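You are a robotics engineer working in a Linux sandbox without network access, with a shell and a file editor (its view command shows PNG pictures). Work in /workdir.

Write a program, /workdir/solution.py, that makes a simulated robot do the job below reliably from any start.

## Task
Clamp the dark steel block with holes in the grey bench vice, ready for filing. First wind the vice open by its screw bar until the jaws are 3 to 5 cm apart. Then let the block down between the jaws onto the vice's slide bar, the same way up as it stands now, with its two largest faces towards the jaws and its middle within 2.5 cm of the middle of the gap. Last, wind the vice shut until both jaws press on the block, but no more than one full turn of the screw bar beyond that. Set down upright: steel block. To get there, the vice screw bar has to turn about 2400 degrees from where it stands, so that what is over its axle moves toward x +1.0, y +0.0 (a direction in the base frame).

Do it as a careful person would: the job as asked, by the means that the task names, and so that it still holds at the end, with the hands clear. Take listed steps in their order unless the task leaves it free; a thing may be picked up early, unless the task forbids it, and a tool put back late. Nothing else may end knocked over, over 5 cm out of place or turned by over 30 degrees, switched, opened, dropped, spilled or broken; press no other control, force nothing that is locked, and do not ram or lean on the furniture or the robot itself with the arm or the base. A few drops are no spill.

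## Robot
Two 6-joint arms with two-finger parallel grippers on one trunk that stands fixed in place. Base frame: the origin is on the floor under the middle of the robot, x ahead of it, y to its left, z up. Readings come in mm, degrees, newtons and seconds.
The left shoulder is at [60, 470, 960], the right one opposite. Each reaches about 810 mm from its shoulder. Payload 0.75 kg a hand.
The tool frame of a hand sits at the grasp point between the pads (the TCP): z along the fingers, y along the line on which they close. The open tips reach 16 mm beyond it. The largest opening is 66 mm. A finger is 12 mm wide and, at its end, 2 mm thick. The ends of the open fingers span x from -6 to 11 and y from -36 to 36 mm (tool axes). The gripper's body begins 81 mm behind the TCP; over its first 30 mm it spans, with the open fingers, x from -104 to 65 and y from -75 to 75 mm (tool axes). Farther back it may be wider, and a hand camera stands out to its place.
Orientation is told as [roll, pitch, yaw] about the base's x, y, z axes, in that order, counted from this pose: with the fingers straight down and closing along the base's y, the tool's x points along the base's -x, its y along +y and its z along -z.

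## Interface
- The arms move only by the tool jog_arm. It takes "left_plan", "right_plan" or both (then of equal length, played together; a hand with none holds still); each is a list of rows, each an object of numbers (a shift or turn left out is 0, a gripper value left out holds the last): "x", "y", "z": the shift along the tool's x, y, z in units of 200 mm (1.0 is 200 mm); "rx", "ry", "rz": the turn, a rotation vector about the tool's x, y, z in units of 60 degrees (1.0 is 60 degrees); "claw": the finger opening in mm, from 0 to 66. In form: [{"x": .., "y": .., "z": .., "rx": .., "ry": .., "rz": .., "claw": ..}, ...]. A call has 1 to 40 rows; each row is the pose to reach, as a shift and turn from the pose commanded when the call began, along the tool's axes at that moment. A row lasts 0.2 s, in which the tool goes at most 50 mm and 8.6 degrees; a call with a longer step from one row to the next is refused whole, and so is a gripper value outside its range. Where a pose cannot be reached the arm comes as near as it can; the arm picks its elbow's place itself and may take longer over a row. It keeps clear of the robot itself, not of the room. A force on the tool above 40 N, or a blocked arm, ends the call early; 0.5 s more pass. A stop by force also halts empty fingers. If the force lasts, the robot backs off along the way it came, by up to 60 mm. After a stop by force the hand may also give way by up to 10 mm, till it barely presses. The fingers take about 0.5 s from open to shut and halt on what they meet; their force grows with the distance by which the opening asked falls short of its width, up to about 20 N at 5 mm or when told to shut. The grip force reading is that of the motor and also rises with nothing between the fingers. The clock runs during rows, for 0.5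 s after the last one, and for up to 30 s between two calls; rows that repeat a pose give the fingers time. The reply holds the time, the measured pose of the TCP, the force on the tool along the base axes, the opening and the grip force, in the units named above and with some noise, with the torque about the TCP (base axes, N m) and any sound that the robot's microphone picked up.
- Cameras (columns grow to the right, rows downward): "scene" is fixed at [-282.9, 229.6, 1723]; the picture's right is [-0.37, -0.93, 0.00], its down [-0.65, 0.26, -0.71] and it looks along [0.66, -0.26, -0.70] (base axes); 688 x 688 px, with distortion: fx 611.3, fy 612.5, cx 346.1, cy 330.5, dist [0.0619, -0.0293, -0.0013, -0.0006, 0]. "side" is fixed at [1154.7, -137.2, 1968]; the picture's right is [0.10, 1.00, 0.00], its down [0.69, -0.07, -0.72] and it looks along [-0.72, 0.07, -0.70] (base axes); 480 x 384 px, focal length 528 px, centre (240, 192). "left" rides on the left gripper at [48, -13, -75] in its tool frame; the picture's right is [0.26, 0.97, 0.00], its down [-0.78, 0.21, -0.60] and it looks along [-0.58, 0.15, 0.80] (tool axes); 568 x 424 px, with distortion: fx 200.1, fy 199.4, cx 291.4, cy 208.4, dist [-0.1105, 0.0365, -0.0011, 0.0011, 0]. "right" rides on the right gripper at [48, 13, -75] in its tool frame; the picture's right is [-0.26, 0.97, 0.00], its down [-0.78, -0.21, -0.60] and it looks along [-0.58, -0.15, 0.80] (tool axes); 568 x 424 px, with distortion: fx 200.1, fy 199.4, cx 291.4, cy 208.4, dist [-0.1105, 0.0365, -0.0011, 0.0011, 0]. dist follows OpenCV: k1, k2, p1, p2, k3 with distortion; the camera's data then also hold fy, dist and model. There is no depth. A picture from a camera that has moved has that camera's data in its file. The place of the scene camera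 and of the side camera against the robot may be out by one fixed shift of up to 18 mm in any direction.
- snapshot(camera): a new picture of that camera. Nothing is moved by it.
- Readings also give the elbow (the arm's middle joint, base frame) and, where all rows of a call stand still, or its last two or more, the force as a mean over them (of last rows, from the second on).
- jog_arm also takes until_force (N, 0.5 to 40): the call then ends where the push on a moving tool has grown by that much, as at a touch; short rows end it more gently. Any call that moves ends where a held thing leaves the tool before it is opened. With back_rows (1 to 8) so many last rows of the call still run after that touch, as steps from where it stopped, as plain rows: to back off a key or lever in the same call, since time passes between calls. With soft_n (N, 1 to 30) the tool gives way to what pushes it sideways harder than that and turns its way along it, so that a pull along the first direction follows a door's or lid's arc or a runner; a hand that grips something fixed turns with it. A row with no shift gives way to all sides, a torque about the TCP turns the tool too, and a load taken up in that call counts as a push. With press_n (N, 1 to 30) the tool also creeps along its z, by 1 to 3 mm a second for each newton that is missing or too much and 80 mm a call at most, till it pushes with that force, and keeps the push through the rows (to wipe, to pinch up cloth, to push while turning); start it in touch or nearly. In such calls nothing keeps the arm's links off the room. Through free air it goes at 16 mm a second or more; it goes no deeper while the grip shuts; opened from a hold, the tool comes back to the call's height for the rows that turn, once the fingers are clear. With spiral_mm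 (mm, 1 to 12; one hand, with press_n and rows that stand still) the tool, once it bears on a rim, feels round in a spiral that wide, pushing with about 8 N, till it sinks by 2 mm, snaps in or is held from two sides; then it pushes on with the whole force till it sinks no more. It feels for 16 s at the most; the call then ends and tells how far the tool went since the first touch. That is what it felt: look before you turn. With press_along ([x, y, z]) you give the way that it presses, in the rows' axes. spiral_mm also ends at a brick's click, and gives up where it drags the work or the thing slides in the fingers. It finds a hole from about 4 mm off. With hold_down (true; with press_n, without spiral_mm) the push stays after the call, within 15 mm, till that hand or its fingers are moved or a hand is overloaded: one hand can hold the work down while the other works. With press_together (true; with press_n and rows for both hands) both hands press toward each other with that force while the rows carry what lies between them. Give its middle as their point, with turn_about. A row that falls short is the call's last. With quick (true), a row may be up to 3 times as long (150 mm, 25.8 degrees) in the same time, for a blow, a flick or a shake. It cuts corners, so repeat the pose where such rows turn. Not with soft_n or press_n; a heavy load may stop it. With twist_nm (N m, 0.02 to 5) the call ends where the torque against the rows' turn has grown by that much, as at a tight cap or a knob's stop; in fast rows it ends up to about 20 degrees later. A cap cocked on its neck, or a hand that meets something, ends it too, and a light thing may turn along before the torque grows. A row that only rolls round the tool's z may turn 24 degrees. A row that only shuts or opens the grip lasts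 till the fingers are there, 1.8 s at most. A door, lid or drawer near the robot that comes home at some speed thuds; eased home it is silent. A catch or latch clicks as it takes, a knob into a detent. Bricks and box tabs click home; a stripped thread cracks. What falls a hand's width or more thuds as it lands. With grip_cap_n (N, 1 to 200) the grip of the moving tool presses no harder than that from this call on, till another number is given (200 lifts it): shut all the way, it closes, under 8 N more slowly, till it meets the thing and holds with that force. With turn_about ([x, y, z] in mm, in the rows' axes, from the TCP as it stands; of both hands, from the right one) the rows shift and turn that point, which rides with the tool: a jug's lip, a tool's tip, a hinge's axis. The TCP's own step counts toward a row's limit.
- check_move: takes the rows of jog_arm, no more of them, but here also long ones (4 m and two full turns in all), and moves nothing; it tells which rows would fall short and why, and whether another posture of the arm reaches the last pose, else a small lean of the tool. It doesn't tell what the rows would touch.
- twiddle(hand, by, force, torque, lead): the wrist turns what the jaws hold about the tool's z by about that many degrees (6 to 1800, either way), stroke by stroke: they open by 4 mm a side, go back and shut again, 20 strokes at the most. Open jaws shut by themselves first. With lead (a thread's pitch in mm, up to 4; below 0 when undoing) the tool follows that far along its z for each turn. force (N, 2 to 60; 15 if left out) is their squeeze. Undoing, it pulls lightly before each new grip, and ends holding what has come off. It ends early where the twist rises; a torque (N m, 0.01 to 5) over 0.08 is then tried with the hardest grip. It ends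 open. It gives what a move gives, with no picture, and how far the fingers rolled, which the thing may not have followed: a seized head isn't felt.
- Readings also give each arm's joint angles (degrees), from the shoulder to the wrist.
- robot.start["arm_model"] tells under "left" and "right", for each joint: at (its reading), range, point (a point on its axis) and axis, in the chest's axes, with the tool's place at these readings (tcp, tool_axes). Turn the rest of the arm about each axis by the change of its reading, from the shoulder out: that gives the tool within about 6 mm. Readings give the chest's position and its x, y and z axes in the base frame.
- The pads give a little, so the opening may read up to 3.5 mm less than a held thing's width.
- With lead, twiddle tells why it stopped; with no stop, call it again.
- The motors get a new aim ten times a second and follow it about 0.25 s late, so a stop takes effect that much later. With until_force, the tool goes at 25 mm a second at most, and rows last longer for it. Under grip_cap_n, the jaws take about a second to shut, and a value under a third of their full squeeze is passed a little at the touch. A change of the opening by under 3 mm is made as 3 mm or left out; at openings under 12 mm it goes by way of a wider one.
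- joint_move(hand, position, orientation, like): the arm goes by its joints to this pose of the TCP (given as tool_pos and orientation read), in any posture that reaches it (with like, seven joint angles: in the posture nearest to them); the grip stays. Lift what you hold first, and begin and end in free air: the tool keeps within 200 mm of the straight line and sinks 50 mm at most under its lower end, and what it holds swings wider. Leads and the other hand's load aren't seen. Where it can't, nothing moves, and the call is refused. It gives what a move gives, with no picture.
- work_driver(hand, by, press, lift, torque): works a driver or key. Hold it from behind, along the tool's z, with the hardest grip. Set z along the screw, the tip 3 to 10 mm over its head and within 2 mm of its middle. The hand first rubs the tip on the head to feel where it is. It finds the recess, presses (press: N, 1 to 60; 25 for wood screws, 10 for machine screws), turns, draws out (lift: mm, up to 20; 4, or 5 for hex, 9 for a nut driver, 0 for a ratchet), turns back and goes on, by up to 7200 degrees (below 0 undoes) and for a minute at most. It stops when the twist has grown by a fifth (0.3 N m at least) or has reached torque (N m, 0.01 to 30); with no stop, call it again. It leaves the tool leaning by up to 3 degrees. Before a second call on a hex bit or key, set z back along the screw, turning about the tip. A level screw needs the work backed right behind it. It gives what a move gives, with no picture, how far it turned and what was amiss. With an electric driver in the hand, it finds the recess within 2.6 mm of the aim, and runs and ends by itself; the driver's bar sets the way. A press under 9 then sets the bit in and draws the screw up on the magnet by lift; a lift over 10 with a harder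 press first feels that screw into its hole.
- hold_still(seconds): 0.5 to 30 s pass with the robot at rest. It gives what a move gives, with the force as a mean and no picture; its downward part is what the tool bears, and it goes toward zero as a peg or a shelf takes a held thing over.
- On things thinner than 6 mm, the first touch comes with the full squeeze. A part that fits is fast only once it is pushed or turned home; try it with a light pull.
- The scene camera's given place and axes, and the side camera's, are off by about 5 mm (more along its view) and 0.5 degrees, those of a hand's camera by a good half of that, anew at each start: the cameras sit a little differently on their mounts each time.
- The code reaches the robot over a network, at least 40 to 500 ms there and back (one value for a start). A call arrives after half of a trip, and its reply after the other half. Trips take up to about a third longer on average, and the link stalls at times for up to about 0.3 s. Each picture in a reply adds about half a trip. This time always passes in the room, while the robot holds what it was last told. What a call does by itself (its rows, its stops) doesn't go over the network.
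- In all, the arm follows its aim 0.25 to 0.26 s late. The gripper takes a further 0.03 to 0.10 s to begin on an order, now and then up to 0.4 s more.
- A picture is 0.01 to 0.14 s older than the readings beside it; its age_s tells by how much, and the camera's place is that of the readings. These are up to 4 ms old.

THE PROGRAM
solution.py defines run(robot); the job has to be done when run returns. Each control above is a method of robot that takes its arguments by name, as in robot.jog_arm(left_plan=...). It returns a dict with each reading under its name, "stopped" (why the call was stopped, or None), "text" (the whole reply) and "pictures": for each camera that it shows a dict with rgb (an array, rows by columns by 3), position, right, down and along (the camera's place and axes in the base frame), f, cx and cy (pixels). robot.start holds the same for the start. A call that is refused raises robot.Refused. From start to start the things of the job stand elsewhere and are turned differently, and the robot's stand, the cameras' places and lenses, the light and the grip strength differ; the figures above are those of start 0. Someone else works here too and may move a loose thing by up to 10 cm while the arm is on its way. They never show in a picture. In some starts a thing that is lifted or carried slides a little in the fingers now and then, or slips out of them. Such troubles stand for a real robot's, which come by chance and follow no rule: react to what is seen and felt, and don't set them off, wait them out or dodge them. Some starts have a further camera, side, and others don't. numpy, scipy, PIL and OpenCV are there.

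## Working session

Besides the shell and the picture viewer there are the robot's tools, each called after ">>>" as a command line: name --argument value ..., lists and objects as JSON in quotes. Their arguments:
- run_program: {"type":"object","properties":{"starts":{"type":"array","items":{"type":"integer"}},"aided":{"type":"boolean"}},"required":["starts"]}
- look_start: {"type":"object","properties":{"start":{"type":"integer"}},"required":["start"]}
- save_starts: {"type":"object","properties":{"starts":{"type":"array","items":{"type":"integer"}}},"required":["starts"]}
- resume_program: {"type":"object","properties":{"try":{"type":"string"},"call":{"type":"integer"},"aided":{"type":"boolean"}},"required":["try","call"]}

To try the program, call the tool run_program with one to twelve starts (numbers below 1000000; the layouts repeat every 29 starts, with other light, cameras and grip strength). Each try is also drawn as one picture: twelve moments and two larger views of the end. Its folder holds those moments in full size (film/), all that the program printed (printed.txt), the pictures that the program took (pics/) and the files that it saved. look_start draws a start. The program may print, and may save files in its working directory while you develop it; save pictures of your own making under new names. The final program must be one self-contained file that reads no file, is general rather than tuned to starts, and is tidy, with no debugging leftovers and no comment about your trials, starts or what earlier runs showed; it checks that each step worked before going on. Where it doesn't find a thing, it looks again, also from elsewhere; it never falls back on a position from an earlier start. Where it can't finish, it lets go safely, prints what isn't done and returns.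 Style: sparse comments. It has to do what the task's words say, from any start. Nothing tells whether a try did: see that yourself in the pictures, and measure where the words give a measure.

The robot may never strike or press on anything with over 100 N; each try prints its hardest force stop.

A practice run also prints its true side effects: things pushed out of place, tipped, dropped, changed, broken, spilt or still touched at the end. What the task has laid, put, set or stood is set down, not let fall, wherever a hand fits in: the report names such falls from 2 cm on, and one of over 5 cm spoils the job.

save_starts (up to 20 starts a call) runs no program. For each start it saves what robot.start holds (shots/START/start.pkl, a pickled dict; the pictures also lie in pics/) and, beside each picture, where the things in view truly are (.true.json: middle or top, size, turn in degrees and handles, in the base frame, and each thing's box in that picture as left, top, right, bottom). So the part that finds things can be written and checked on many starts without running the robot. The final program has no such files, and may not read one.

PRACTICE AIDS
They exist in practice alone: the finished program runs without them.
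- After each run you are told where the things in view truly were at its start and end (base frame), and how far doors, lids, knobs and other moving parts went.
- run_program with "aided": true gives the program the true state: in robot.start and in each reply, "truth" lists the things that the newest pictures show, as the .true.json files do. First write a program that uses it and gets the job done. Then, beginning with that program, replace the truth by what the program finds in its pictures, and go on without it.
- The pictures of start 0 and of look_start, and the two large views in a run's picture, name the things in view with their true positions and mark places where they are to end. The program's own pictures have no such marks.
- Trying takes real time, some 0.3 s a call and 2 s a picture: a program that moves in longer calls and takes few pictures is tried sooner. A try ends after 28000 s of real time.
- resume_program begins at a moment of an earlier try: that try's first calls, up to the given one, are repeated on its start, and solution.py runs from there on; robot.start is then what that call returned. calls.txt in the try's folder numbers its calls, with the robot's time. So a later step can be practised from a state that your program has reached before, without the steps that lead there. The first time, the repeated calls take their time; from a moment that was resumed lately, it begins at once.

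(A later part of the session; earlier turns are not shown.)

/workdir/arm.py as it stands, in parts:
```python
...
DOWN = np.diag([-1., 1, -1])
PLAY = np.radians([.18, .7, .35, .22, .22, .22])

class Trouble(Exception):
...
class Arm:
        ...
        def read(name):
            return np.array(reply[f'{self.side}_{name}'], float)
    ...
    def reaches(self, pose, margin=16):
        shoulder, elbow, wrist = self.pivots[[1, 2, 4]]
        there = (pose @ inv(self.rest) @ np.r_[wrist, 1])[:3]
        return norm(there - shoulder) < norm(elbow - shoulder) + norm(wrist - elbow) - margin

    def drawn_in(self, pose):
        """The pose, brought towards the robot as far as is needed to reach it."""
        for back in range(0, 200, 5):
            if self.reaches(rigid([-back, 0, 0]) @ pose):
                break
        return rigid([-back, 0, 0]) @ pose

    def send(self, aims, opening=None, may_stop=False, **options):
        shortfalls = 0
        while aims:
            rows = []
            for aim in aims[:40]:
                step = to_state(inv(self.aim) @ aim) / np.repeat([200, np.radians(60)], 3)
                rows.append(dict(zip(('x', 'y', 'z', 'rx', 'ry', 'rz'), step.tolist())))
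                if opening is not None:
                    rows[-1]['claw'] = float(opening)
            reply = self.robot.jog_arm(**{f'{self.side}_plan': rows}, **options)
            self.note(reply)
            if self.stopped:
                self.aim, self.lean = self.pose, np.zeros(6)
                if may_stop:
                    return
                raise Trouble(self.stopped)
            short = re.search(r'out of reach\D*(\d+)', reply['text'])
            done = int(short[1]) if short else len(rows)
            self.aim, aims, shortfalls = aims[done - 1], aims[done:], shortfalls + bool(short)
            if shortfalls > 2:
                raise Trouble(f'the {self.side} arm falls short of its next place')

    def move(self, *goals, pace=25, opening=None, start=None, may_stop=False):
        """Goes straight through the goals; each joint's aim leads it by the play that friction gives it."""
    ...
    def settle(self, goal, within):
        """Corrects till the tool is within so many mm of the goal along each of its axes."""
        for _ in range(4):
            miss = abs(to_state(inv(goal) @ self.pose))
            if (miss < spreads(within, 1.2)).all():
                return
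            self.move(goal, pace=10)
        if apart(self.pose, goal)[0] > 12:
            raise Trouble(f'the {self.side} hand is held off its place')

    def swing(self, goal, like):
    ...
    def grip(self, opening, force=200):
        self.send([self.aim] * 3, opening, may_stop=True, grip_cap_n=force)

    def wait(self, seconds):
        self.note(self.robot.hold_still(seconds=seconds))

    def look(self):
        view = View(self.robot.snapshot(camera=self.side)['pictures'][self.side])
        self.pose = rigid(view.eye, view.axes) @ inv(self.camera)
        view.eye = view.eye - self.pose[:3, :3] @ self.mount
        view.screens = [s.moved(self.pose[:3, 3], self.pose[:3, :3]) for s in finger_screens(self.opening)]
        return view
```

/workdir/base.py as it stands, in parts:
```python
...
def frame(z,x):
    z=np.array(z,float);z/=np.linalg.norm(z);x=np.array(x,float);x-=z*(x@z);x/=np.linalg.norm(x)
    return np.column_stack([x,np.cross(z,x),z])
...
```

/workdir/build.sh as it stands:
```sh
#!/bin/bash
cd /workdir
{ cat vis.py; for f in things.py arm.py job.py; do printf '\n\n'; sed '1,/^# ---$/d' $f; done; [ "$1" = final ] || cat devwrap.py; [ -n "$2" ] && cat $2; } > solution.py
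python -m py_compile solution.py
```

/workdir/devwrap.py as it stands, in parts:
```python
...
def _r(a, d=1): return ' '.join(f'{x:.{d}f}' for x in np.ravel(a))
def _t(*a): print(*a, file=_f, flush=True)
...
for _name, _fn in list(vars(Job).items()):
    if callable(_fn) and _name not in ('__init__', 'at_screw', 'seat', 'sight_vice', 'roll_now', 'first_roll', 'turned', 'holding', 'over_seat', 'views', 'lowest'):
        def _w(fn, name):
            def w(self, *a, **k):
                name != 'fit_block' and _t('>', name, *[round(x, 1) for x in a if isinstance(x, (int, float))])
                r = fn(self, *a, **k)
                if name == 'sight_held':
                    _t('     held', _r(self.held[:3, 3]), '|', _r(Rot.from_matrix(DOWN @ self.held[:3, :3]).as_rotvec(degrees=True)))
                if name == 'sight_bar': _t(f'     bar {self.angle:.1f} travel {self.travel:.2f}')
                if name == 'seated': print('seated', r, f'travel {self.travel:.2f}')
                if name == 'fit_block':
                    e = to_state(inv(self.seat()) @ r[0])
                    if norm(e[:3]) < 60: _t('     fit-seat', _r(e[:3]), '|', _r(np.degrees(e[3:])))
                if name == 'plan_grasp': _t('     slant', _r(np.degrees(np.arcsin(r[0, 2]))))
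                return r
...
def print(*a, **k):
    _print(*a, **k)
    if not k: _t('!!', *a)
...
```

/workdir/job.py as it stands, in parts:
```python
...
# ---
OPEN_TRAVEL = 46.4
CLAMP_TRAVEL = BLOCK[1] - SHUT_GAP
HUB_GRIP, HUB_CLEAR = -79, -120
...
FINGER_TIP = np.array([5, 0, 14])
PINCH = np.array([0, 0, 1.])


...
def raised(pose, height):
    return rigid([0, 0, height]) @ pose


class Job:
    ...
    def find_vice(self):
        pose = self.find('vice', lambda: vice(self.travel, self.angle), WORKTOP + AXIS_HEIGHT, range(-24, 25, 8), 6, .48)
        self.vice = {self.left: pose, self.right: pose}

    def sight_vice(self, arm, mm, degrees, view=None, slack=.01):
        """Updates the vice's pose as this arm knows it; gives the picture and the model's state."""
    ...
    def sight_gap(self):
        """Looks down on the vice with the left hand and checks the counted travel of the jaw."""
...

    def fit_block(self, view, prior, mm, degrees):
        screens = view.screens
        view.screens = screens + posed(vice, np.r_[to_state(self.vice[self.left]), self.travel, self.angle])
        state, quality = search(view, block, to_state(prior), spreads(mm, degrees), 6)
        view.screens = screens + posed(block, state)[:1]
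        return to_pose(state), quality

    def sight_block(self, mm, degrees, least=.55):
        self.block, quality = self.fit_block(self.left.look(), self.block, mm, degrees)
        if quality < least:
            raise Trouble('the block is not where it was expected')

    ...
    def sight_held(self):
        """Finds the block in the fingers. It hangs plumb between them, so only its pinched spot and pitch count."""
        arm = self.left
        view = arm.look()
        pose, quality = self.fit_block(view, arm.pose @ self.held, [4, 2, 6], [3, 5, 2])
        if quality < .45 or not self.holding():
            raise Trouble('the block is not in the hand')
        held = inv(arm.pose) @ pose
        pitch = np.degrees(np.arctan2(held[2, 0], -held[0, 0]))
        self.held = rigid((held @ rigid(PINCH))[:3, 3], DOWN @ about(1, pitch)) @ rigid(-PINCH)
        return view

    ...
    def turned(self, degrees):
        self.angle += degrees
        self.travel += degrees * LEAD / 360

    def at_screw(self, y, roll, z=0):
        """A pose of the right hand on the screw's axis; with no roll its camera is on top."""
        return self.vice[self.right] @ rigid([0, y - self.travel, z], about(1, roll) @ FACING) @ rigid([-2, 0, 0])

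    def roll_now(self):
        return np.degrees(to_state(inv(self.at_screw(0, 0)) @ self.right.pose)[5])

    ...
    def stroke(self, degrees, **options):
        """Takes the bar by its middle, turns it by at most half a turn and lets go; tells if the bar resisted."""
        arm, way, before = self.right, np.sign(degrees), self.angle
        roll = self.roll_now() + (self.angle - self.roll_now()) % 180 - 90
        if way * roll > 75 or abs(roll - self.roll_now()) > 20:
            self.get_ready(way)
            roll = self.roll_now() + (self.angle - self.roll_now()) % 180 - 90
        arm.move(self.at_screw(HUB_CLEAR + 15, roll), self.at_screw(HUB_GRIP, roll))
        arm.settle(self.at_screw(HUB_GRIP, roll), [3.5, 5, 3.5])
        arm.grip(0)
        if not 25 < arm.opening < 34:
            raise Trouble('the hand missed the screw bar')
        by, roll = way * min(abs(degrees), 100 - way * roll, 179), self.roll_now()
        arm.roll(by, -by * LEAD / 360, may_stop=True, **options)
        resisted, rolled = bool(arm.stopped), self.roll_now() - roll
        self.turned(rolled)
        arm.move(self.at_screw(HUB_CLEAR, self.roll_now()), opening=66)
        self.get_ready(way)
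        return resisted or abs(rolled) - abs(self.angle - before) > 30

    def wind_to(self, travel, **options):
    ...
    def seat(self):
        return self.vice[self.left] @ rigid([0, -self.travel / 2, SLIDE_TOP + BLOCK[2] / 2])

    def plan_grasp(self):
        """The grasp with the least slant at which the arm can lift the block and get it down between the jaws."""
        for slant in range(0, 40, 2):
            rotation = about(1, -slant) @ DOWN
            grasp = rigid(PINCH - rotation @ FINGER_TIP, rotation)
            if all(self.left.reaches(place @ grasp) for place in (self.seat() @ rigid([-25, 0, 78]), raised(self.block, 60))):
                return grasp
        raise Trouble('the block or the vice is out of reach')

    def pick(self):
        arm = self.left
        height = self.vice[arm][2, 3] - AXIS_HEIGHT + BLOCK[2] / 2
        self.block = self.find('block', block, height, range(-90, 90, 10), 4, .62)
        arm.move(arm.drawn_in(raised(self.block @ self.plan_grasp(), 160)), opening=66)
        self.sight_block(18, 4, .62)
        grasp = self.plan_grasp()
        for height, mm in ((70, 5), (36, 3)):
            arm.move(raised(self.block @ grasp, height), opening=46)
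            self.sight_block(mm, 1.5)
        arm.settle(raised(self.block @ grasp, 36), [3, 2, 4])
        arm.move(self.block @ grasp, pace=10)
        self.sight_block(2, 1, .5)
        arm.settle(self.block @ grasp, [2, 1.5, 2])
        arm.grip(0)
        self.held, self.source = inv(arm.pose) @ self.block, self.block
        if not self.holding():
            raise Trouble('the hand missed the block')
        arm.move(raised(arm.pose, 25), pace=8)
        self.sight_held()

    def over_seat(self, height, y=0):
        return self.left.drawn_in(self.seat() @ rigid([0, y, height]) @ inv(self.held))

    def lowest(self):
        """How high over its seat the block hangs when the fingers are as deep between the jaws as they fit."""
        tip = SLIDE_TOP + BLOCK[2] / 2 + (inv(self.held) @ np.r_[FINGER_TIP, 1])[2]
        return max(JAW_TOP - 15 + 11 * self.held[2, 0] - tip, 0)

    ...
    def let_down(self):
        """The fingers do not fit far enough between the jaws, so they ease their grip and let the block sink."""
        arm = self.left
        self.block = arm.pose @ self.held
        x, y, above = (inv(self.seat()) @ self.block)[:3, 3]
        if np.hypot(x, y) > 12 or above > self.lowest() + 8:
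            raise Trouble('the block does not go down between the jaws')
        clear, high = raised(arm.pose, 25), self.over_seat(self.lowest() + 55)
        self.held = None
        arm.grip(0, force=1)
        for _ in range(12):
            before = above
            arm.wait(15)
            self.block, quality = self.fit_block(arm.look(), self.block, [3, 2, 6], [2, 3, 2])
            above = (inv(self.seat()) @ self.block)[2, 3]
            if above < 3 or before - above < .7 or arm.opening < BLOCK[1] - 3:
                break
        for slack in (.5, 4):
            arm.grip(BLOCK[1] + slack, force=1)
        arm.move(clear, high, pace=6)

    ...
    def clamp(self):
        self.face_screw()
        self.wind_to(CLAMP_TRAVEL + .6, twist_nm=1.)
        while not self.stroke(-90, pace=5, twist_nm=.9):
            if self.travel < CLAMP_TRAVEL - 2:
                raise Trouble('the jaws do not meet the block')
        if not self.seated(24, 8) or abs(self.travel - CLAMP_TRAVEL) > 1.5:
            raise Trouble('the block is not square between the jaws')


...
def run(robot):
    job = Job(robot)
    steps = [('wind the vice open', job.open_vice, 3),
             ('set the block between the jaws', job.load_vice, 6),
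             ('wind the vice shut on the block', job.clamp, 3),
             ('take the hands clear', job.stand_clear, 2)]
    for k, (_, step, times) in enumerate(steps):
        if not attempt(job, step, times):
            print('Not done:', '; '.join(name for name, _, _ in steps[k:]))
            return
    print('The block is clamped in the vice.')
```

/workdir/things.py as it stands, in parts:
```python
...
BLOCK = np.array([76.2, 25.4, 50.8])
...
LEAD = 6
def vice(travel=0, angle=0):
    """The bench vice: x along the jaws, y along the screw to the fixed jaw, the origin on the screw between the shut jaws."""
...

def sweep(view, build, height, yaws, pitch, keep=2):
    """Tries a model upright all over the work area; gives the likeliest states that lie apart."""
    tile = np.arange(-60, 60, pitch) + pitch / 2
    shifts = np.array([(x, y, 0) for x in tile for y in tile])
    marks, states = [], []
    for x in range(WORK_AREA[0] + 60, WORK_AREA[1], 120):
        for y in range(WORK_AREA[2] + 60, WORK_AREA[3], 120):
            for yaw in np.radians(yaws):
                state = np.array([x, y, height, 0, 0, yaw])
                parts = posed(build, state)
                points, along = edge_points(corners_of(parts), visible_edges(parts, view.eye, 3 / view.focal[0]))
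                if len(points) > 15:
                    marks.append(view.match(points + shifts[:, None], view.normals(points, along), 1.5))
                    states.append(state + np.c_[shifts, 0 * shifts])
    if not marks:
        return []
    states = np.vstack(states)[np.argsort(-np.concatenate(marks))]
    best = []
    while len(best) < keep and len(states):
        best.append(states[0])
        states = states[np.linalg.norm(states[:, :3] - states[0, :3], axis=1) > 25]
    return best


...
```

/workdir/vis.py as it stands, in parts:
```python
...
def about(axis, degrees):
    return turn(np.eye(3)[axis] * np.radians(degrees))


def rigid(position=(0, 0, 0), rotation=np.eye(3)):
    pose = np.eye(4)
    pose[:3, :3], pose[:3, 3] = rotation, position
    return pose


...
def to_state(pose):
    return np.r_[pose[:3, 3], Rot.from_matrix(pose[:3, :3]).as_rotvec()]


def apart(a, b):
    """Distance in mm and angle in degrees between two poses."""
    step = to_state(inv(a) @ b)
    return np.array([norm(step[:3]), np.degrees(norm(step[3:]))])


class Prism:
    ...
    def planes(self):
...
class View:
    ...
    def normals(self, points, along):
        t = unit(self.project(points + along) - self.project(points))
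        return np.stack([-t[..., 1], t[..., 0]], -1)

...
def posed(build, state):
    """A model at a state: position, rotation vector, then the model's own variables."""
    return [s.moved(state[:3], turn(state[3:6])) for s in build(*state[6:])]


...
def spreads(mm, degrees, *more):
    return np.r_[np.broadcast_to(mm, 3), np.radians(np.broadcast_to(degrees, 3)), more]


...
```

```bash
cd /workdir; python - <<'E'
s = open('arm.py').read()
s = s.replace("PLAY = np.radians([.18, .7, .35, .22, .22, .22])", "PLAY = np.radians([.18, 1., .42, .18, .2, .22])")
s = s.replace("""            self.aim, aims, shortfalls = aims[done - 1], aims[done:], shortfalls + bool(short)
            if shortfalls > 2:
""", """            self.aim, aims = aims[done - 1], aims[done:]
            if short:
                aims = [self.pose @ inv(self.aim) @ aim for aim in aims]
                self.aim, shortfalls = self.pose, shortfalls + 1
            if shortfalls > 2:
""")
s = s.replace("""        for _ in range(4):
            miss = abs(to_state(inv(goal) @ self.pose))
            if (miss < spreads(within, 1.2)).all():
                return
            self.move(goal, pace=10)
        if apart(self.pose, goal)[0] > 12:
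            raise Trouble(f'the {self.side} hand is held off its place')
""", """        stuck = 0
        for _ in range(4):
            before = self.pose
            if (abs(to_state(inv(goal) @ before)) < spreads(within, 1.2)).all():
                return
            self.move(goal, pace=10)
            stuck += apart(self.pose, goal)[0] > 5 + apart(self.pose, before)[0] / 2
            if stuck == 2:
                break
        if stuck == 2 or apart(self.pose, goal)[0] > 12:
            raise Trouble(f'the {self.side} hand is held off its place')
""")
open('arm.py', 'w').write(s)

s = open('things.py').read()
s = s.replace('''def sweep(''', '''def hand_points(opening):
    """Points on the outer corners of the fingers, their rail and the camera, in the tool's frame."""
    ridges = [np.linspace((11, 2, 15), (22, 19, -25), 8), np.linspace((22, 19, -25), (32, 24, -46), 4),
              np.linspace((0, 2, 15), (-14, 21, -30), 8), np.linspace((-14, 21, -30), (-27, 24, -52), 4)]
    half = np.vstack([np.vstack(ridges) + [0, opening / 2, 0], (24, 78, -81), (-24, 78, -81), (60, 24, -66)])
    return np.vstack([half, half * [1, -1, 1]])


def clearance(points, solids):
    return min((points @ normals.T - offsets).max(1).min() for normals, offsets in (s.planes() for s in solids))


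def sweep(''')
open('things.py', 'w').write(s)

s = open('job.py').read()
s = s.replace("PINCH = np.array([0, 0, 1.])\n", "APPROACH_OPENING = 42\n")
s = s.replace("""    def fit_block(self, view, prior, mm, degrees):
        screens = view.screens
        view.screens = screens + posed(vice, np.r_[to_state(self.vice[self.left]), self.travel, self.angle])
""", """    def vice_solids(self):
        return posed(vice, np.r_[to_state(self.vice[self.left]), self.travel, self.angle])

    def fit_block(self, view, prior, mm, degrees):
        screens = view.screens
        view.screens = screens + self.vice_solids()
""")
s = s.replace("""        self.held = rigid((held @ rigid(PINCH))[:3, 3], DOWN @ about(1, pitch)) @ rigid(-PINCH)
""", """        self.held = rigid(held[:3, 3], DOWN @ about(1, pitch))
""").replace("so only its pinched spot and pitch count", "so only its place and pitch count")
a, b = s.index("    def plan_grasp"), s.index("    def pick")
s = s[:a] + '''    def grasps(self):
        """Grasps that reach both the block and the gap: deep ones first, each with no more slant than it needs."""
        for depth in (25, 20, 15):
            for back in (25, 55):
                places = self.seat() @ rigid([-back, 0, 78]), raised(self.seat(), 25), raised(self.block, 60)
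                for slant in range(0, 40, 2):
                    rotation = about(1, -slant) @ DOWN
                    grasp = rigid([0, 0, BLOCK[2] / 2 - depth] - rotation @ FINGER_TIP, rotation)
                    if all(self.left.reaches(place @ grasp) for place in places):
                        yield grasp
                        break

    def plan_grasp(self):
        def room(grasp):
            pose = self.block @ grasp
            return min(clearance(hand_points(APPROACH_OPENING) @ pose[:3, :3].T + pose[:3, 3], self.vice_solids()), 5)
        grasp = max(self.grasps(), key=room, default=None)
        if grasp is None:
            raise Trouble('the block or the vice is out of reach')
        return grasp

''' + s[b:]
s = s.replace("""        grasp = self.plan_grasp()
        for height, mm in ((70, 5), (36, 3)):
            arm.move(raised(self.block @ grasp, height), opening=46)
            self.sight_block(mm, 1.5)
""", """        for height, mm in ((70, 5), (36, 3)):
            grasp = self.plan_grasp()
            arm.move(raised(self.block @ grasp, height), opening=APPROACH_OPENING)
            self.sight_block(mm, 1.5)
""")
s = s.replace("""        arm.grip(0)
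        if not 25 < arm.opening < 34:
            raise Trouble('the hand missed the screw bar')
        by, roll = way * min(abs(degrees), 100 - way * roll, 179), self.roll_now()
        arm.roll(by, -by * LEAD / 360, may_stop=True, **options)
        resisted, rolled = bool(arm.stopped), self.roll_now() - roll
        self.turned(rolled)
        arm.move(self.at_screw(HUB_CLEAR, self.roll_now()), opening=66)
""", """        free = arm.pose
        arm.grip(0)
        if not 25 < arm.opening < 34:
            raise Trouble('the hand missed the screw bar')
        by, roll = way * min(abs(degrees), 100 - way * roll, 179), self.roll_now()
        arm.roll(by, -by * LEAD / 360, may_stop=True, **options)
        resisted, rolled = bool(arm.stopped), self.roll_now() - roll
        self.turned(rolled)
        free = arm.pose if resisted else free @ rigid([0, 0, -by * LEAD / 360], about(2, by))
        arm.move(self.at_screw(HUB_CLEAR, self.roll_now()), opening=66, start=free)
""")
a, b = s.index("        self.block = arm.pose @ self.held\n        x, y, above"), s.index("        for slack in (.5, 4):")
s = s[:a] + '''        x, y, above = (inv(self.seat()) @ arm.pose @ self.held)[:3, 3]
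        if np.hypot(x, y) > 12 or above > self.lowest() + 8:
            raise Trouble('the block does not go down between the jaws')
        clear, high = raised(arm.pose, 25), self.over_seat(self.lowest() + 55)
        self.held = None
        arm.grip(0, force=1)
        for _ in range(10):
            arm.wait(15)
            midway = self.seat() @ rigid([x, y, above / 2])
            pose, quality = self.fit_block(arm.look(), midway, [3, 2, 2 + above / 3], [2, 3, 2])
            if quality > .5:
                before, above = above, (inv(self.seat()) @ pose)[2, 3]
                if above < 3 or before - above < .7:
                    break
''' + s[b:]
s = s.replace("job.open_vice, 3)", "job.open_vice, 5)").replace("job.clamp, 3)", "job.clamp, 5)")
open('job.py', 'w').write(s)
s = open('devwrap.py').read()
s = s.replace("'views', 'lowest')", "'views', 'lowest', 'grasps', 'vice_solids')")
s = s.replace("_t('     slant', _r(np.degrees(np.arcsin(r[0, 2]))))", "_t('     slant', _r(np.degrees(np.arcsin(r[0, 2]))), 'depth', _r(BLOCK[2] / 2 - (r @ np.r_[FINGER_TIP, 1])[2]), 'room', _r(clearance(hand_points(42) @ (self.block @ r)[:3, :3].T + (self.block @ r)[:3, 3], self.vice_solids())))")
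open('devwrap.py', 'w').write(s)
E
tail -32 runs/013_start2/trace.txt | cut -c1-200; tail -2 runs/013_start2/calls.txt
cat > x6.py <<'E'
def _run(robot):
    P = robot.start.setdefault('pictures', {})
    for c in ('left', 'right', 'scene'):
        if c not in P: P[c] = robot.snapshot(camera=c)['pictures'][c]
    job = Job(robot); job.travel = 22.9; job.angle = 1372.; arm = job.left
    job.find_vice(); job.sight_gap()
    def at(x, z): return job.seat() @ rigid([x, 0, z], about(1, -25) @ DOWN)
    arm.move(arm.drawn_in(at(-62, 85)), opening=0); job.sight_vice(arm, 8, 2)
    arm.move(at(-62, 60)); job.sight_vice(arm, 4, 2); arm.settle(at(-62, 60), 2)
    arm.move(at(-62, 25), pace=6); job.sight_vice(arm, 4, 2); arm.settle(at(-62, 25), 2)
    for x in (-50, -44, -38, -32, -26, -20):
        arm.send([arm.aim @ rigid(arm.aim[:3, :3].T @ [6, 0, 0])] * 3, may_stop=True)
        r = robot.snapshot(camera='left')
        print(x, (inv(job.seat()) @ arm.pose)[:3, 3].round(1), arm.stopped, [(t['centre'], t['tilt'], t['yaw']) for t in r['truth'] if 'block' in t['name']])
        if arm.stopped: break
E
./build.sh dev x6.py
```

```text
     miss(tool) -2.2 5.9 1.0 | -0.7 -0.3 0.2
> get_ready -1.0
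> sight_bar 3 1
231 snap right [('vice screw', 1416.6), ('steel setu', ([399.0, 34.0, 967.0], 0.0, 0)), ('vice jaw', 23.6)]
  fit055 vice q=0.63 at 406.5 43.1 920.1 | -1.0 0.9 -2.2 | 23.6 1417.2  d -0.9 0.2 0.5 | 0.2 0.0 0.2 | 0.0 0.5
     bar 1417.2 travel 23.62
> stroke -90
232 jog_a r 4 t456 402.1 -61.1 925.0 | -89.3 22.7 178.1 | F -10 -9 6 | T 0.27 -0.11 0.31 | o 66.1 0.2  
     miss(tool) 2.8 -2.9 -1.7 | 0.4 0.1 -0.8
233 jog_a r 3 t458 403.4 -60.3 923.0 | -89.0 22.3 177.7 | F -7 -7 3 | T 0.31 -0.02 -0.09 | o 29.1 32.1  
234 jog_a r 19 t464 400.6 -58.9 929.8 | 94.9 87.0 3.1 | F -1 -2 1 | T -0.28 -0.12 -0.17 | o 27.4 32.6 stopped in row 17 (right hand): the torque grew by the amount asked; the commanded pose is now the
235 jog_a r 4 t466 400.1 -98.6 915.4 | 53.3 87.9 -38.9 | F 12 8 -10 | T -0.38 0.05 -0.32 | o 66.1 0.2  
     miss(tool) -5.2 -1.3 0.7 | 0.0 -0.2 1.3
> get_ready
> sight_bar 3 1
236 snap right [('vice screw', 1372.4), ('steel setu', ([399.0, 34.0, 967.0], 0.0, 0)), ('vice jaw', 22.9)]
  fit056 vice q=0.53 at 403.6 45.9 919.2 | -0.6 0.7 -1.6 | 22.4 1357.4  d -2.9 2.8 -0.9 | 0.4 -0.2 0.6 | 0.0 10.9
     bar 1373.0 travel 22.88
> seated 24 8
> sight_gap
237 jog_a l 4 t470 354.1 63.6 1091.2 | -0.3 -10.0 3.0 | F 11 -18 12 | T 0.35 0.15 0.13 | o 66.1 0.1  
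     miss(tool) -0.2 2.6 -3.5 | 0.3 -0.0 -0.0
238 snap left [('vice screw', 1372.4), ('steel setu', ([399.0, 34.0, 967.0], 0.0, 0)), ('vice jaw', 22.9)]
  fit057 vice q=0.71 at 395.0 61.9 918.7 | 1.4 3.4 3.0 | 22.9 1372.7  d 0.5 -2.6 1.0 | -0.2 0.1 0.1 | 0.0 -0.4
  fit058 block q=0.80 at 396.7 49.8 959.5 | 1.2 2.7 3.3 |   d -1.3 0.2 0.5 | -0.2 -0.7 0.3 | 
     fit-seat -1.4 0.3 0.5 | -0.2 -0.7 0.3
!! seated True travel 22.88
> stand_clear
239 jog_a r 5 t475 398.7 -165.3 920.2 | 70.4 88.2 -21.2 | F 12 7 -11 | T -0.37 0.02 -0.29 | o 66.1 0.1  
     miss(tool) 0.9 0.8 1.4 | -0.1 -0.1 -0.1
!! The block is clamped in the vice.
!! real 465 cpu 80
238 470.5 s snapshot
239 474.6 s jog_arm
```

>>> resume_program --try "013_start2" --call 239 --aided true

```text
start 2: the program ran to its end; ended at 507 s after 19 calls; force stops 1, the hardest at 40 N; side effects: vice jaw is still touched; picture: runs/016_start2/film.png
truly, at the start (base frame, mm): vice screw bar middle [400.0, -27.0, 926.0], turned to -0.0 degrees (shut 0.0, open 200.0); steel setup block middle [437.0, 361.0, 905.0], turned 0.0 degrees; vice jaw middle [400.0, 48.0, 950.0], slid to -0.0 (shut 0.0, open 80.0)
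truly, at the end (base frame, mm): vice screw bar middle [400.0, -50.0, 926.0], turned to 1372.9 degrees (shut 0.0, open 200.0); steel setup block middle [399.0, 34.0, 967.0], turned 0.0 degrees; vice jaw middle [400.0, 25.0, 950.0], slid to 22.9 (shut 0.0, open 80.0)
truly, parts that move: vice screw bar turns from 0 (shut) to 200 (open) degrees: -0 at the start, -0 to 2783.2 on the way, 1372.9 at the end; vice jaw slides from 0 (shut) to 80 (open) mm: -0 at the start, -0 to 46.4 on the way, 22.9 at the end; drill chuck turns from 0 (shut) to 360 (open) degrees: 0 at the start, 0 to 0 on the way, 0 at the end; left machine bench drawer slides from 0 (shut) to 425 (open) mm: 0 at the start, 0 to 0 on the way, 0 at the end
-50 [-62.8  -1.4  26.7] None [([399.0, 34.0, 967.0], 0, 0.0)]
-44 [-63.1  -1.1  26.4] stopped in row 3 (left hand): the force on the tool passed its limit at 40 N (the readings are from after the stop); the commanded pose is now the measured one [([399.0, 34.0, 967.0], 0, 0.0)]
real 36 cpu 13
```

```bash
cd /workdir; sed -i 's/about(1, -25)/about(1, -14)/; s/at(-62, 25)/at(-58, 34)/g; s/at(-62, 60)/at(-58, 60)/g; s/for x in (-50, -44, -38, -32, -26, -20)/for x in range(9)/' x6.py; cat >> x6.py <<'E'
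    arm.move(raised(rigid([-15, 0, 0]) @ arm.pose, 40), may_stop=True)
    for k in range(3):
        r = robot.hold_still(seconds=30); r = robot.snapshot(camera='left'); print([(t['name'], t.get('now')) for t in r['truth']])
E
./build.sh dev x6.py
```

```text
(no output)
```

>>> resume_program --try "013_start2" --call 239 --aided true

```text
start 2: the program ran to its end; ended at 605 s after 31 calls; force stops 1, the hardest at 40 N; side effects: none; picture: runs/017_start2/film.png
truly, at the start (base frame, mm): vice screw bar middle [400.0, -27.0, 926.0], turned to -0.0 degrees (shut 0.0, open 200.0); steel setup block middle [437.0, 361.0, 905.0], turned 0.0 degrees; vice jaw middle [400.0, 48.0, 950.0], slid to -0.0 (shut 0.0, open 80.0)
truly, at the end (base frame, mm): vice screw bar middle [400.0, -50.0, 926.0], turned to 1372.4 degrees (shut 0.0, open 200.0); steel setup block middle [399.0, 34.0, 967.0], turned 0.0 degrees; vice jaw middle [400.0, 25.0, 950.0], slid to 22.9 (shut 0.0, open 80.0)
truly, parts that move: vice screw bar turns from 0 (shut) to 200 (open) degrees: -0 at the start, -0 to 1372.4 on the way, 1372.4 at the end; vice jaw slides from 0 (shut) to 80 (open) mm: -0 at the start, -0 to 22.9 on the way, 22.9 at the end
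0 [-53.7  -0.3  36.1] None [([399.0, 34.0, 967.0], 0, 0.0)]
1 [-47.4  -1.1  36.1] None [([399.0, 34.0, 967.0], 0, 0.0)]
2 [-47.   -2.9  35.2] None [([399.0, 34.0, 967.0], 0, 0.0)]
3 [-46.9  -3.6  35.8] None [([399.0, 34.0, 967.0], 0, 0.0)]
4 [-46.9  -3.5  35.8] stopped in row 2 (left hand): the force on the tool passed its limit at 40 N (the readings are from after the stop); the commanded pose is now the measured one [([399.0, 34.0, 967.0], 0, 0.0)]
[('vice screw bar', 1372.4), ('steel setup block', None), ('vice jaw', 22.9)]
[('vice screw bar', 1372.4), ('steel setup block', None), ('vice jaw', 22.9)]
[('vice screw bar', 1372.4), ('steel setup block', None), ('vice jaw', 22.9)]
real 84 cpu 12
```

```bash
cd /workdir; python - <<'E'
s = open('job.py').read()
s = s.replace("OPEN_TRAVEL = 46.4", "OPEN_TRAVEL = 46")
s = s.replace('''lets go; tells if the bar resisted."""''', '''lets go; tells if the bar stood fast."""''')
s = s.replace("""        resisted, rolled = bool(arm.stopped), self.roll_now() - roll
        self.turned(rolled)
        free = arm.pose if resisted else""", """        stopped, rolled = arm.stopped or '', self.roll_now() - roll
        self.turned(rolled)
        free = arm.pose if stopped else""")
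s = s.replace("""        return resisted or abs(rolled) - abs(self.angle - before) > 30
""", """        return abs(self.angle - before) < 10 and ('torque' in stopped or abs(rolled) > 40)
""")
s = s.replace("""        while not self.stroke(-90, pace=5, twist_nm=.9):
            if self.travel < CLAMP_TRAVEL - 2:
                raise Trouble('the jaws do not meet the block')
""", """        for _ in range(6):
            if self.travel > CLAMP_TRAVEL - 2 and self.stroke(-90, pace=5, twist_nm=.9):
                break
        else:
            raise Trouble('the jaws do not press on the block')
""")
open('job.py', 'w').write(s)
E
./build.sh
```

```text
(no output)
```

>>> run_program --starts '[7,19,30,32,33,35,37,38,39,40,41,42]' --aided true

```text
start 7: the program ran to its end; ended at 499 s after 238 calls; force stops 0; side effects: none; picture: runs/018_start7/film.png
truly, at the start (base frame, mm): vice screw bar middle [400.0, 23.0, 926.0], turned to -0.0 degrees (shut 0.0, open 200.0); steel setup block middle [463.0, 254.0, 905.0], turned 0.0 degrees; vice jaw middle [400.0, 98.0, 950.0], slid to -0.0 (shut 0.0, open 80.0)
truly, at the end (base frame, mm): vice screw bar middle [400.0, 0.0, 926.0], turned to 1371.2 degrees (shut 0.0, open 200.0); steel setup block middle [401.0, 84.0, 967.0], turned 0.0 degrees; vice jaw middle [400.0, 75.0, 950.0], slid to 22.9 (shut 0.0, open 80.0)
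truly, parts that move: vice screw bar turns from 0 (shut) to 200 (open) degrees: -0 at the start, -0 to 2758.9 on the way, 1371.2 at the end; vice jaw slides from 0 (shut) to 80 (open) mm: -0 at the start, -0 to 46 on the way, 22.9 at the end; drill chuck turns from 0 (shut) to 360 (open) degrees: 0 at the start, 0 to 0 on the way, 0 at the end; left machine bench drawer slides from 0 (shut) to 425 (open) mm: 0 at the start, 0 to 0 on the way, 0 at the end
seated True travel 45.98
seated True travel 22.85
The block is clamped in the vice.
real 594 cpu 86

start 19: the program ran to its end; ended at 876 s after 228 calls; force stops 2, the hardest at 40 N; side effects: block on the floor; block was dropped, not set down; picture: runs/018_start19/film.png
truly, at the start (base frame, mm): vice screw bar middle [450.0, -27.0, 926.0], turned to -0.0 degrees (shut 0.0, open 200.0); steel setup block middle [525.0, 203.0, 905.0], turned 0.0 degrees; vice jaw middle [450.0, 48.0, 950.0], slid to -0.0 (shut 0.0, open 80.0)
truly, at the end (base frame, mm): vice screw bar middle [450.0, -73.0, 926.0], turned to 2759.3 degrees (shut 0.0, open 200.0); steel setup block middle [317.0, -753.0, 13.0], turned 87.0 degrees; vice jaw middle [450.0, 2.0, 950.0], slid to 46.0 (shut 0.0, open 80.0); scrap tin middle [630.0, 498.0, 910.0], turned -90.0 degrees; wood scrap middle [631.0, 479.0, 893.0], turned 0.0 degrees; wood scrap middle [647.0, 508.0, 893.0], turned 120.0 degrees
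truly, parts that move: vice screw bar turns from 0 (shut) to 200 (open) degrees: -0 at the start, -0 to 2759.3 on the way, 2759.3 at the end; vice jaw slides from 0 (shut) to 80 (open) mm: -0 at the start, -0 to 46 on the way, 46 at the end; drill chuck turns from 0 (shut) to 360 (open) degrees: 0 at the start, 0 to 0 on the way, 0 at the end; drill press switch turns from -25 (shut) to 25 (open) degrees: -25 at the start, -25 to -25 on the way, -25 at the end; drill quill slides from 0 (shut) to 54 (open) mm: -0 at the start, -0 to -0 on the way, -0 at the end; left machine bench drawer slides from 0 (shut) to 425 (open) mm: 0 at the start, 0 to 0 on the way, 0 at the end
Trouble: stopped in row 8 (left hand): the force on the tool passed its limit at 40 N (the readings are from after the stop); the commanded pose is now the measured one
Trouble in letting go: stopped in row 4 (left hand): the force on the tool passed its limit at 40 N (the readings are from after the stop); the commanded pose is now the measured one
seated False travel 45.99
Trouble: the block was not found
seated False travel 45.99
Trouble: the block was not found
seated False travel 45.99
Trouble: the block was not found
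seated False travel 45.99
Trouble: the block was not found
seated False travel 45.99
Trouble: the block was not found
Not done: set the block between the jaws; wind the vice shut on the block; take the hands clear
real 1280 cpu 562

start 30: the program ran to its end; ended at 475 s after 231 calls; force stops 0; side effects: none; picture: runs/018_start30/film.png
truly, at the start (base frame, mm): vice screw bar middle [400.0, 23.0, 926.0], turned to -0.0 degrees (shut 0.0, open 200.0); steel setup block middle [465.0, 436.0, 905.0], turned 0.0 degrees; vice jaw middle [400.0, 98.0, 950.0], slid to -0.0 (shut 0.0, open 80.0)
truly, at the end (base frame, mm): vice screw bar middle [400.0, 0.0, 926.0], turned to 1370.8 degrees (shut 0.0, open 200.0); steel setup block middle [401.0, 84.0, 967.0], turned 0.0 degrees; vice jaw middle [400.0, 75.0, 950.0], slid to 22.8 (shut 0.0, open 80.0)
truly, parts that move: vice screw bar turns from 0 (shut) to 200 (open) degrees: -0 at the start, -0 to 2759.6 on the way, 1370.8 at the end; vice jaw slides from 0 (shut) to 80 (open) mm: -0 at the start, -0 to 46 on the way, 22.8 at the end; drill chuck turns from 0 (shut) to 360 (open) degrees: 0 at the start, 0 to 0 on the way, 0 at the end; drill press switch turns from -25 (shut) to 25 (open) degrees: -25 at the start, -25 to -25 on the way, -25 at the end; left machine bench drawer slides from 0 (shut) to 425 (open) mm: 0 at the start, 0 to 0 on the way, 0 at the end
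seated True travel 45.99
seated True travel 22.85
The block is clamped in the vice.
real 554 cpu 77

start 32: the program ran to its end; ended at 446 s after 239 calls; force stops 0; side effects: none; picture: runs/018_start32/film.png
truly, at the start (base frame, mm): vice screw bar middle [350.0, 73.0, 926.0], turned to -0.0 degrees (shut 0.0, open 200.0); steel setup block middle [388.0, 395.0, 905.0], turned 0.0 degrees; vice jaw middle [350.0, 148.0, 950.0], slid to -0.0 (shut 0.0, open 80.0); wood scrap middle [513.0, 607.0, 893.0], turned -120.0 degrees; wood scrap middle [531.0, 579.0, 893.0], turned 0.0 degrees; scrap tin middle [530.0, 598.0, 910.0], turned -90.0 degrees; wood scrap middle [547.0, 608.0, 893.0], turned 120.0 degrees
truly, at the end (base frame, mm): vice screw bar middle [350.0, 50.0, 926.0], turned to 1371.9 degrees (shut 0.0, open 200.0); steel setup block middle [351.0, 134.0, 967.0], turned 0.0 degrees; vice jaw middle [350.0, 125.0, 950.0], slid to 22.9 (shut 0.0, open 80.0)
truly, parts that move: vice screw bar turns from 0 (shut) to 200 (open) degrees: -0 at the start, -0 to 2759 on the way, 1371.9 at the end; vice jaw slides from 0 (shut) to 80 (open) mm: -0 at the start, -0 to 46 on the way, 22.9 at the end; drill chuck turns from 0 (shut) to 360 (open) degrees: 0 at the start, 0 to 0 on the way, 0 at the end; left machine bench drawer slides from 0 (shut) to 425 (open) mm: 0 at the start, 0 to 0 on the way, 0 at the end
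seated True travel 45.99
seated True travel 22.88
The block is clamped in the vice.
real 543 cpu 81

start 33: the program ran to its end; ended at 530 s after 239 calls; force stops 0; side effects: none; picture: runs/018_start33/film.png
truly, at the start (base frame, mm): vice screw bar middle [450.0, 23.0, 926.0], turned to -0.0 degrees (shut 0.0, open 200.0); steel setup block middle [516.0, 327.0, 905.0], turned 0.0 degrees; vice jaw middle [450.0, 98.0, 950.0], slid to -0.0 (shut 0.0, open 80.0)
truly, at the end (base frame, mm): vice screw bar middle [450.0, 0.0, 926.0], turned to 1371.0 degrees (shut 0.0, open 200.0); steel setup block middle [452.0, 84.0, 967.0], turned 0.0 degrees; vice jaw middle [450.0, 75.0, 950.0], slid to 22.9 (shut 0.0, open 80.0)
truly, parts that move: vice screw bar turns from 0 (shut) to 200 (open) degrees: -0 at the start, -0 to 2759.3 on the way, 1371 at the end; vice jaw slides from 0 (shut) to 80 (open) mm: -0 at the start, -0 to 46 on the way, 22.9 at the end; drill chuck turns from 0 (shut) to 360 (open) degrees: 0 at the start, 0 to 0 on the way, 0 at the end; left machine bench drawer slides from 0 (shut) to 425 (open) mm: 0 at the start, 0 to 0 on the way, 0 at the end
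seated True travel 45.99
seated True travel 22.86
The block is clamped in the vice.
real 587 cpu 83

start 35: the program ran to its end; ended at 518 s after 232 calls; force stops 0; side effects: none; picture: runs/018_start35/film.png
truly, at the start (base frame, mm): vice screw bar middle [400.0, 73.0, 926.0], turned to -0.0 degrees (shut 0.0, open 200.0); steel setup block middle [419.0, 373.0, 905.0], turned 0.0 degrees; vice jaw middle [400.0, 148.0, 950.0], slid to -0.0 (shut 0.0, open 80.0)
truly, at the end (base frame, mm): vice screw bar middle [400.0, 50.0, 926.0], turned to 1370.3 degrees (shut 0.0, open 200.0); steel setup block middle [400.0, 134.0, 967.0], turned 0.0 degrees; vice jaw middle [400.0, 125.0, 950.0], slid to 22.8 (shut 0.0, open 80.0)
truly, parts that move: vice screw bar turns from 0 (shut) to 200 (open) degrees: -0 at the start, -0 to 2759.5 on the way, 1370.3 at the end; vice jaw slides from 0 (shut) to 80 (open) mm: -0 at the start, -0 to 46 on the way, 22.8 at the end; drill chuck turns from 0 (shut) to 360 (open) degrees: 0 at the start, 0 to 0 on the way, 0 at the end; left machine bench drawer slides from 0 (shut) to 425 (open) mm: 0 at the start, 0 to 0 on the way, 0 at the end
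seated True travel 45.99
seated True travel 22.84
The block is clamped in the vice.
real 564 cpu 80

start 37: the program ran to its end; ended at 536 s after 239 calls; force stops 0; side effects: none; picture: runs/018_start37/film.png
truly, at the start (base frame, mm): vice screw bar middle [400.0, 23.0, 926.0], turned to -0.0 degrees (shut 0.0, open 200.0); steel setup block middle [424.0, 445.0, 905.0], turned 0.0 degrees; vice jaw middle [400.0, 98.0, 950.0], slid to -0.0 (shut 0.0, open 80.0)
truly, at the end (base frame, mm): vice screw bar middle [400.0, 0.0, 926.0], turned to 1371.1 degrees (shut 0.0, open 200.0); steel setup block middle [399.0, 84.0, 967.0], turned 0.0 degrees; vice jaw middle [400.0, 75.0, 950.0], slid to 22.9 (shut 0.0, open 80.0)
truly, parts that move: vice screw bar turns from 0 (shut) to 200 (open) degrees: -0 at the start, -0 to 2760.1 on the way, 1371.1 at the end; vice jaw slides from 0 (shut) to 80 (open) mm: -0 at the start, -0 to 46 on the way, 22.9 at the end; drill chuck turns from 0 (shut) to 360 (open) degrees: 0 at the start, 0 to 0 on the way, 0 at the end; left machine bench drawer slides from 0 (shut) to 425 (open) mm: 0 at the start, 0 to 0 on the way, 0 at the end
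seated True travel 46.00
seated True travel 22.85
The block is clamped in the vice.
real 592 cpu 79

start 38: the program ran to its end; ended at 465 s after 233 calls; force stops 0; side effects: none; picture: runs/018_start38/film.png
truly, at the start (base frame, mm): vice screw bar middle [400.0, 73.0, 926.0], turned to -0.0 degrees (shut 0.0, open 200.0); steel setup block middle [457.0, 340.0, 905.0], turned 0.0 degrees; vice jaw middle [400.0, 148.0, 950.0], slid to -0.0 (shut 0.0, open 80.0)
truly, at the end (base frame, mm): vice screw bar middle [400.0, 50.0, 926.0], turned to 1371.9 degrees (shut 0.0, open 200.0); steel setup block middle [400.0, 134.0, 967.0], turned 0.0 degrees; vice jaw middle [400.0, 125.0, 950.0], slid to 22.9 (shut 0.0, open 80.0)
truly, parts that move: vice screw bar turns from 0 (shut) to 200 (open) degrees: -0 at the start, -0 to 2758.5 on the way, 1371.9 at the end; vice jaw slides from 0 (shut) to 80 (open) mm: -0 at the start, -0 to 46 on the way, 22.9 at the end; drill chuck turns from 0 (shut) to 360 (open) degrees: 0 at the start, 0 to 0 on the way, 0 at the end; left machine bench drawer slides from 0 (shut) to 425 (open) mm: 0 at the start, 0 to 0 on the way, 0 at the end
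seated True travel 45.97
seated True travel 22.87
The block is clamped in the vice.
real 552 cpu 81

start 39: the program ran to its end; ended at 436 s after 231 calls; force stops 0; side effects: none; picture: runs/018_start39/film.png
truly, at the start (base frame, mm): vice screw bar middle [350.0, 23.0, 926.0], turned to -0.0 degrees (shut 0.0, open 200.0); steel setup block middle [407.0, 405.0, 905.0], turned 0.0 degrees; vice jaw middle [350.0, 98.0, 950.0], slid to -0.0 (shut 0.0, open 80.0)
truly, at the end (base frame, mm): vice screw bar middle [350.0, 0.0, 926.0], turned to 1372.6 degrees (shut 0.0, open 200.0); steel setup block middle [350.0, 84.0, 967.0], turned 0.0 degrees; vice jaw middle [350.0, 75.0, 950.0], slid to 22.9 (shut 0.0, open 80.0)
truly, parts that move: vice screw bar turns from 0 (shut) to 200 (open) degrees: -0 at the start, -0 to 2759 on the way, 1372.6 at the end; vice jaw slides from 0 (shut) to 80 (open) mm: -0 at the start, -0 to 46 on the way, 22.9 at the end; drill chuck turns from 0 (shut) to 360 (open) degrees: 0 at the start, 0 to 0 on the way, 0 at the end; drill quill slides from 0 (shut) to 54 (open) mm: -0 at the start, -0 to -0 on the way, -0 at the end; left machine bench drawer slides from 0 (shut) to 425 (open) mm: 0 at the start, 0 to 0 on the way, 0 at the end
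seated True travel 45.98
seated True travel 22.88
The block is clamped in the vice.
real 544 cpu 80

start 40: the program ran to its end; ended at 439 s after 235 calls; force stops 0; side effects: none; picture: runs/018_start40/film.png
truly, at the start (base frame, mm): vice screw bar middle [400.0, -27.0, 926.0], turned to -0.0 degrees (shut 0.0, open 200.0); steel setup block middle [437.0, 363.0, 905.0], turned 0.0 degrees; vice jaw middle [400.0, 48.0, 950.0], slid to -0.0 (shut 0.0, open 80.0); wood scrap middle [563.0, 507.0, 893.0], turned -120.0 degrees; scrap tin middle [580.0, 498.0, 910.0], turned -90.0 degrees
truly, at the end (base frame, mm): vice screw bar middle [400.0, -50.0, 926.0], turned to 1371.8 degrees (shut 0.0, open 200.0); steel setup block middle [397.0, 34.0, 967.0], turned 0.0 degrees; vice jaw middle [400.0, 25.0, 950.0], slid to 22.9 (shut 0.0, open 80.0)
truly, parts that move: vice screw bar turns from 0 (shut) to 200 (open) degrees: -0 at the start, -0 to 2758.8 on the way, 1371.8 at the end; vice jaw slides from 0 (shut) to 80 (open) mm: -0 at the start, -0 to 46 on the way, 22.9 at the end; drill chuck turns from 0 (shut) to 360 (open) degrees: 0 at the start, 0 to 0 on the way, 0 at the end; drill quill slides from 0 (shut) to 54 (open) mm: -0 at the start, -0 to -0 on the way, -0 at the end; left machine bench drawer slides from 0 (shut) to 425 (open) mm: 0 at the start, 0 to 0 on the way, 0 at the end
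seated True travel 45.98
seated True travel 22.88
The block is clamped in the vice.
real 528 cpu 81

start 41: the program ran to its end; ended at 560 s after 300 calls; force stops 0; side effects: none; picture: runs/018_start41/film.png
truly, at the start (base frame, mm): vice screw bar middle [400.0, 23.0, 926.0], turned to -0.0 degrees (shut 0.0, open 200.0); steel setup block middle [448.0, 301.0, 905.0], turned 0.0 degrees; vice jaw middle [400.0, 98.0, 950.0], slid to -0.0 (shut 0.0, open 80.0)
truly, at the end (base frame, mm): vice screw bar middle [400.0, 0.0, 926.0], turned to 1374.5 degrees (shut 0.0, open 200.0); steel setup block middle [402.0, 84.0, 967.0], turned 0.0 degrees; vice jaw middle [400.0, 75.0, 950.0], slid to 22.9 (shut 0.0, open 80.0)
truly, parts that move: vice screw bar turns from 0 (shut) to 200 (open) degrees: -0 at the start, -0 to 2759.5 on the way, 1374.5 at the end; vice jaw slides from 0 (shut) to 80 (open) mm: -0 at the start, -0 to 46 on the way, 22.9 at the end; drill chuck turns from 0 (shut) to 360 (open) degrees: 0 at the start, 0 to 0 on the way, 0 at the end; drill quill slides from 0 (shut) to 54 (open) mm: -0 at the start, -0 to -0 on the way, -0 at the end; left machine bench drawer slides from 0 (shut) to 425 (open) mm: 0 at the start, 0 to 0 on the way, 0 at the end
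seated True travel 45.99
Trouble: the vice is not where it was expected
Trouble: the vice is not where it was expected
Trouble: the vice is not where it was expected
Trouble: the vice is not where it was expected
Trouble: the vice is not where it was expected
Not done: wind the vice shut on the block; take the hands clear
real 668 cpu 104

start 42: the program ran to its end; ended at 434 s after 233 calls; force stops 0; side effects: none; picture: runs/018_start42/film.png
truly, at the start (base frame, mm): vice screw bar middle [400.0, -27.0, 926.0], turned to -0.0 degrees (shut 0.0, open 200.0); steel setup block middle [479.0, 320.0, 905.0], turned 0.0 degrees; vice jaw middle [400.0, 48.0, 950.0], slid to -0.0 (shut 0.0, open 80.0)
truly, at the end (base frame, mm): vice screw bar middle [400.0, -50.0, 926.0], turned to 1372.7 degrees (shut 0.0, open 200.0); steel setup block middle [397.0, 34.0, 967.0], turned 0.0 degrees; vice jaw middle [400.0, 25.0, 950.0], slid to 22.9 (shut 0.0, open 80.0)
truly, parts that move: vice screw bar turns from 0 (shut) to 200 (open) degrees: -0 at the start, -0 to 2758.9 on the way, 1372.7 at the end; vice jaw slides from 0 (shut) to 80 (open) mm: -0 at the start, -0 to 46 on the way, 22.9 at the end; drill chuck turns from 0 (shut) to 360 (open) degrees: 0 at the start, 0 to 0 on the way, 0 at the end; drill quill slides from 0 (shut) to 54 (open) mm: -0 at the start, -0 to -0 on the way, -0 at the end; drill press switch turns from -25 (shut) to 25 (open) degrees: -25 at the start, -25 to -25 on the way, -25 at the end; left machine bench drawer slides from 0 (shut) to 425 (open) mm: 0 at the start, 0 to 0 on the way, 0 at the end
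seated True travel 45.98
seated True travel 22.89
The block is clamped in the vice.
real 535 cpu 79
```

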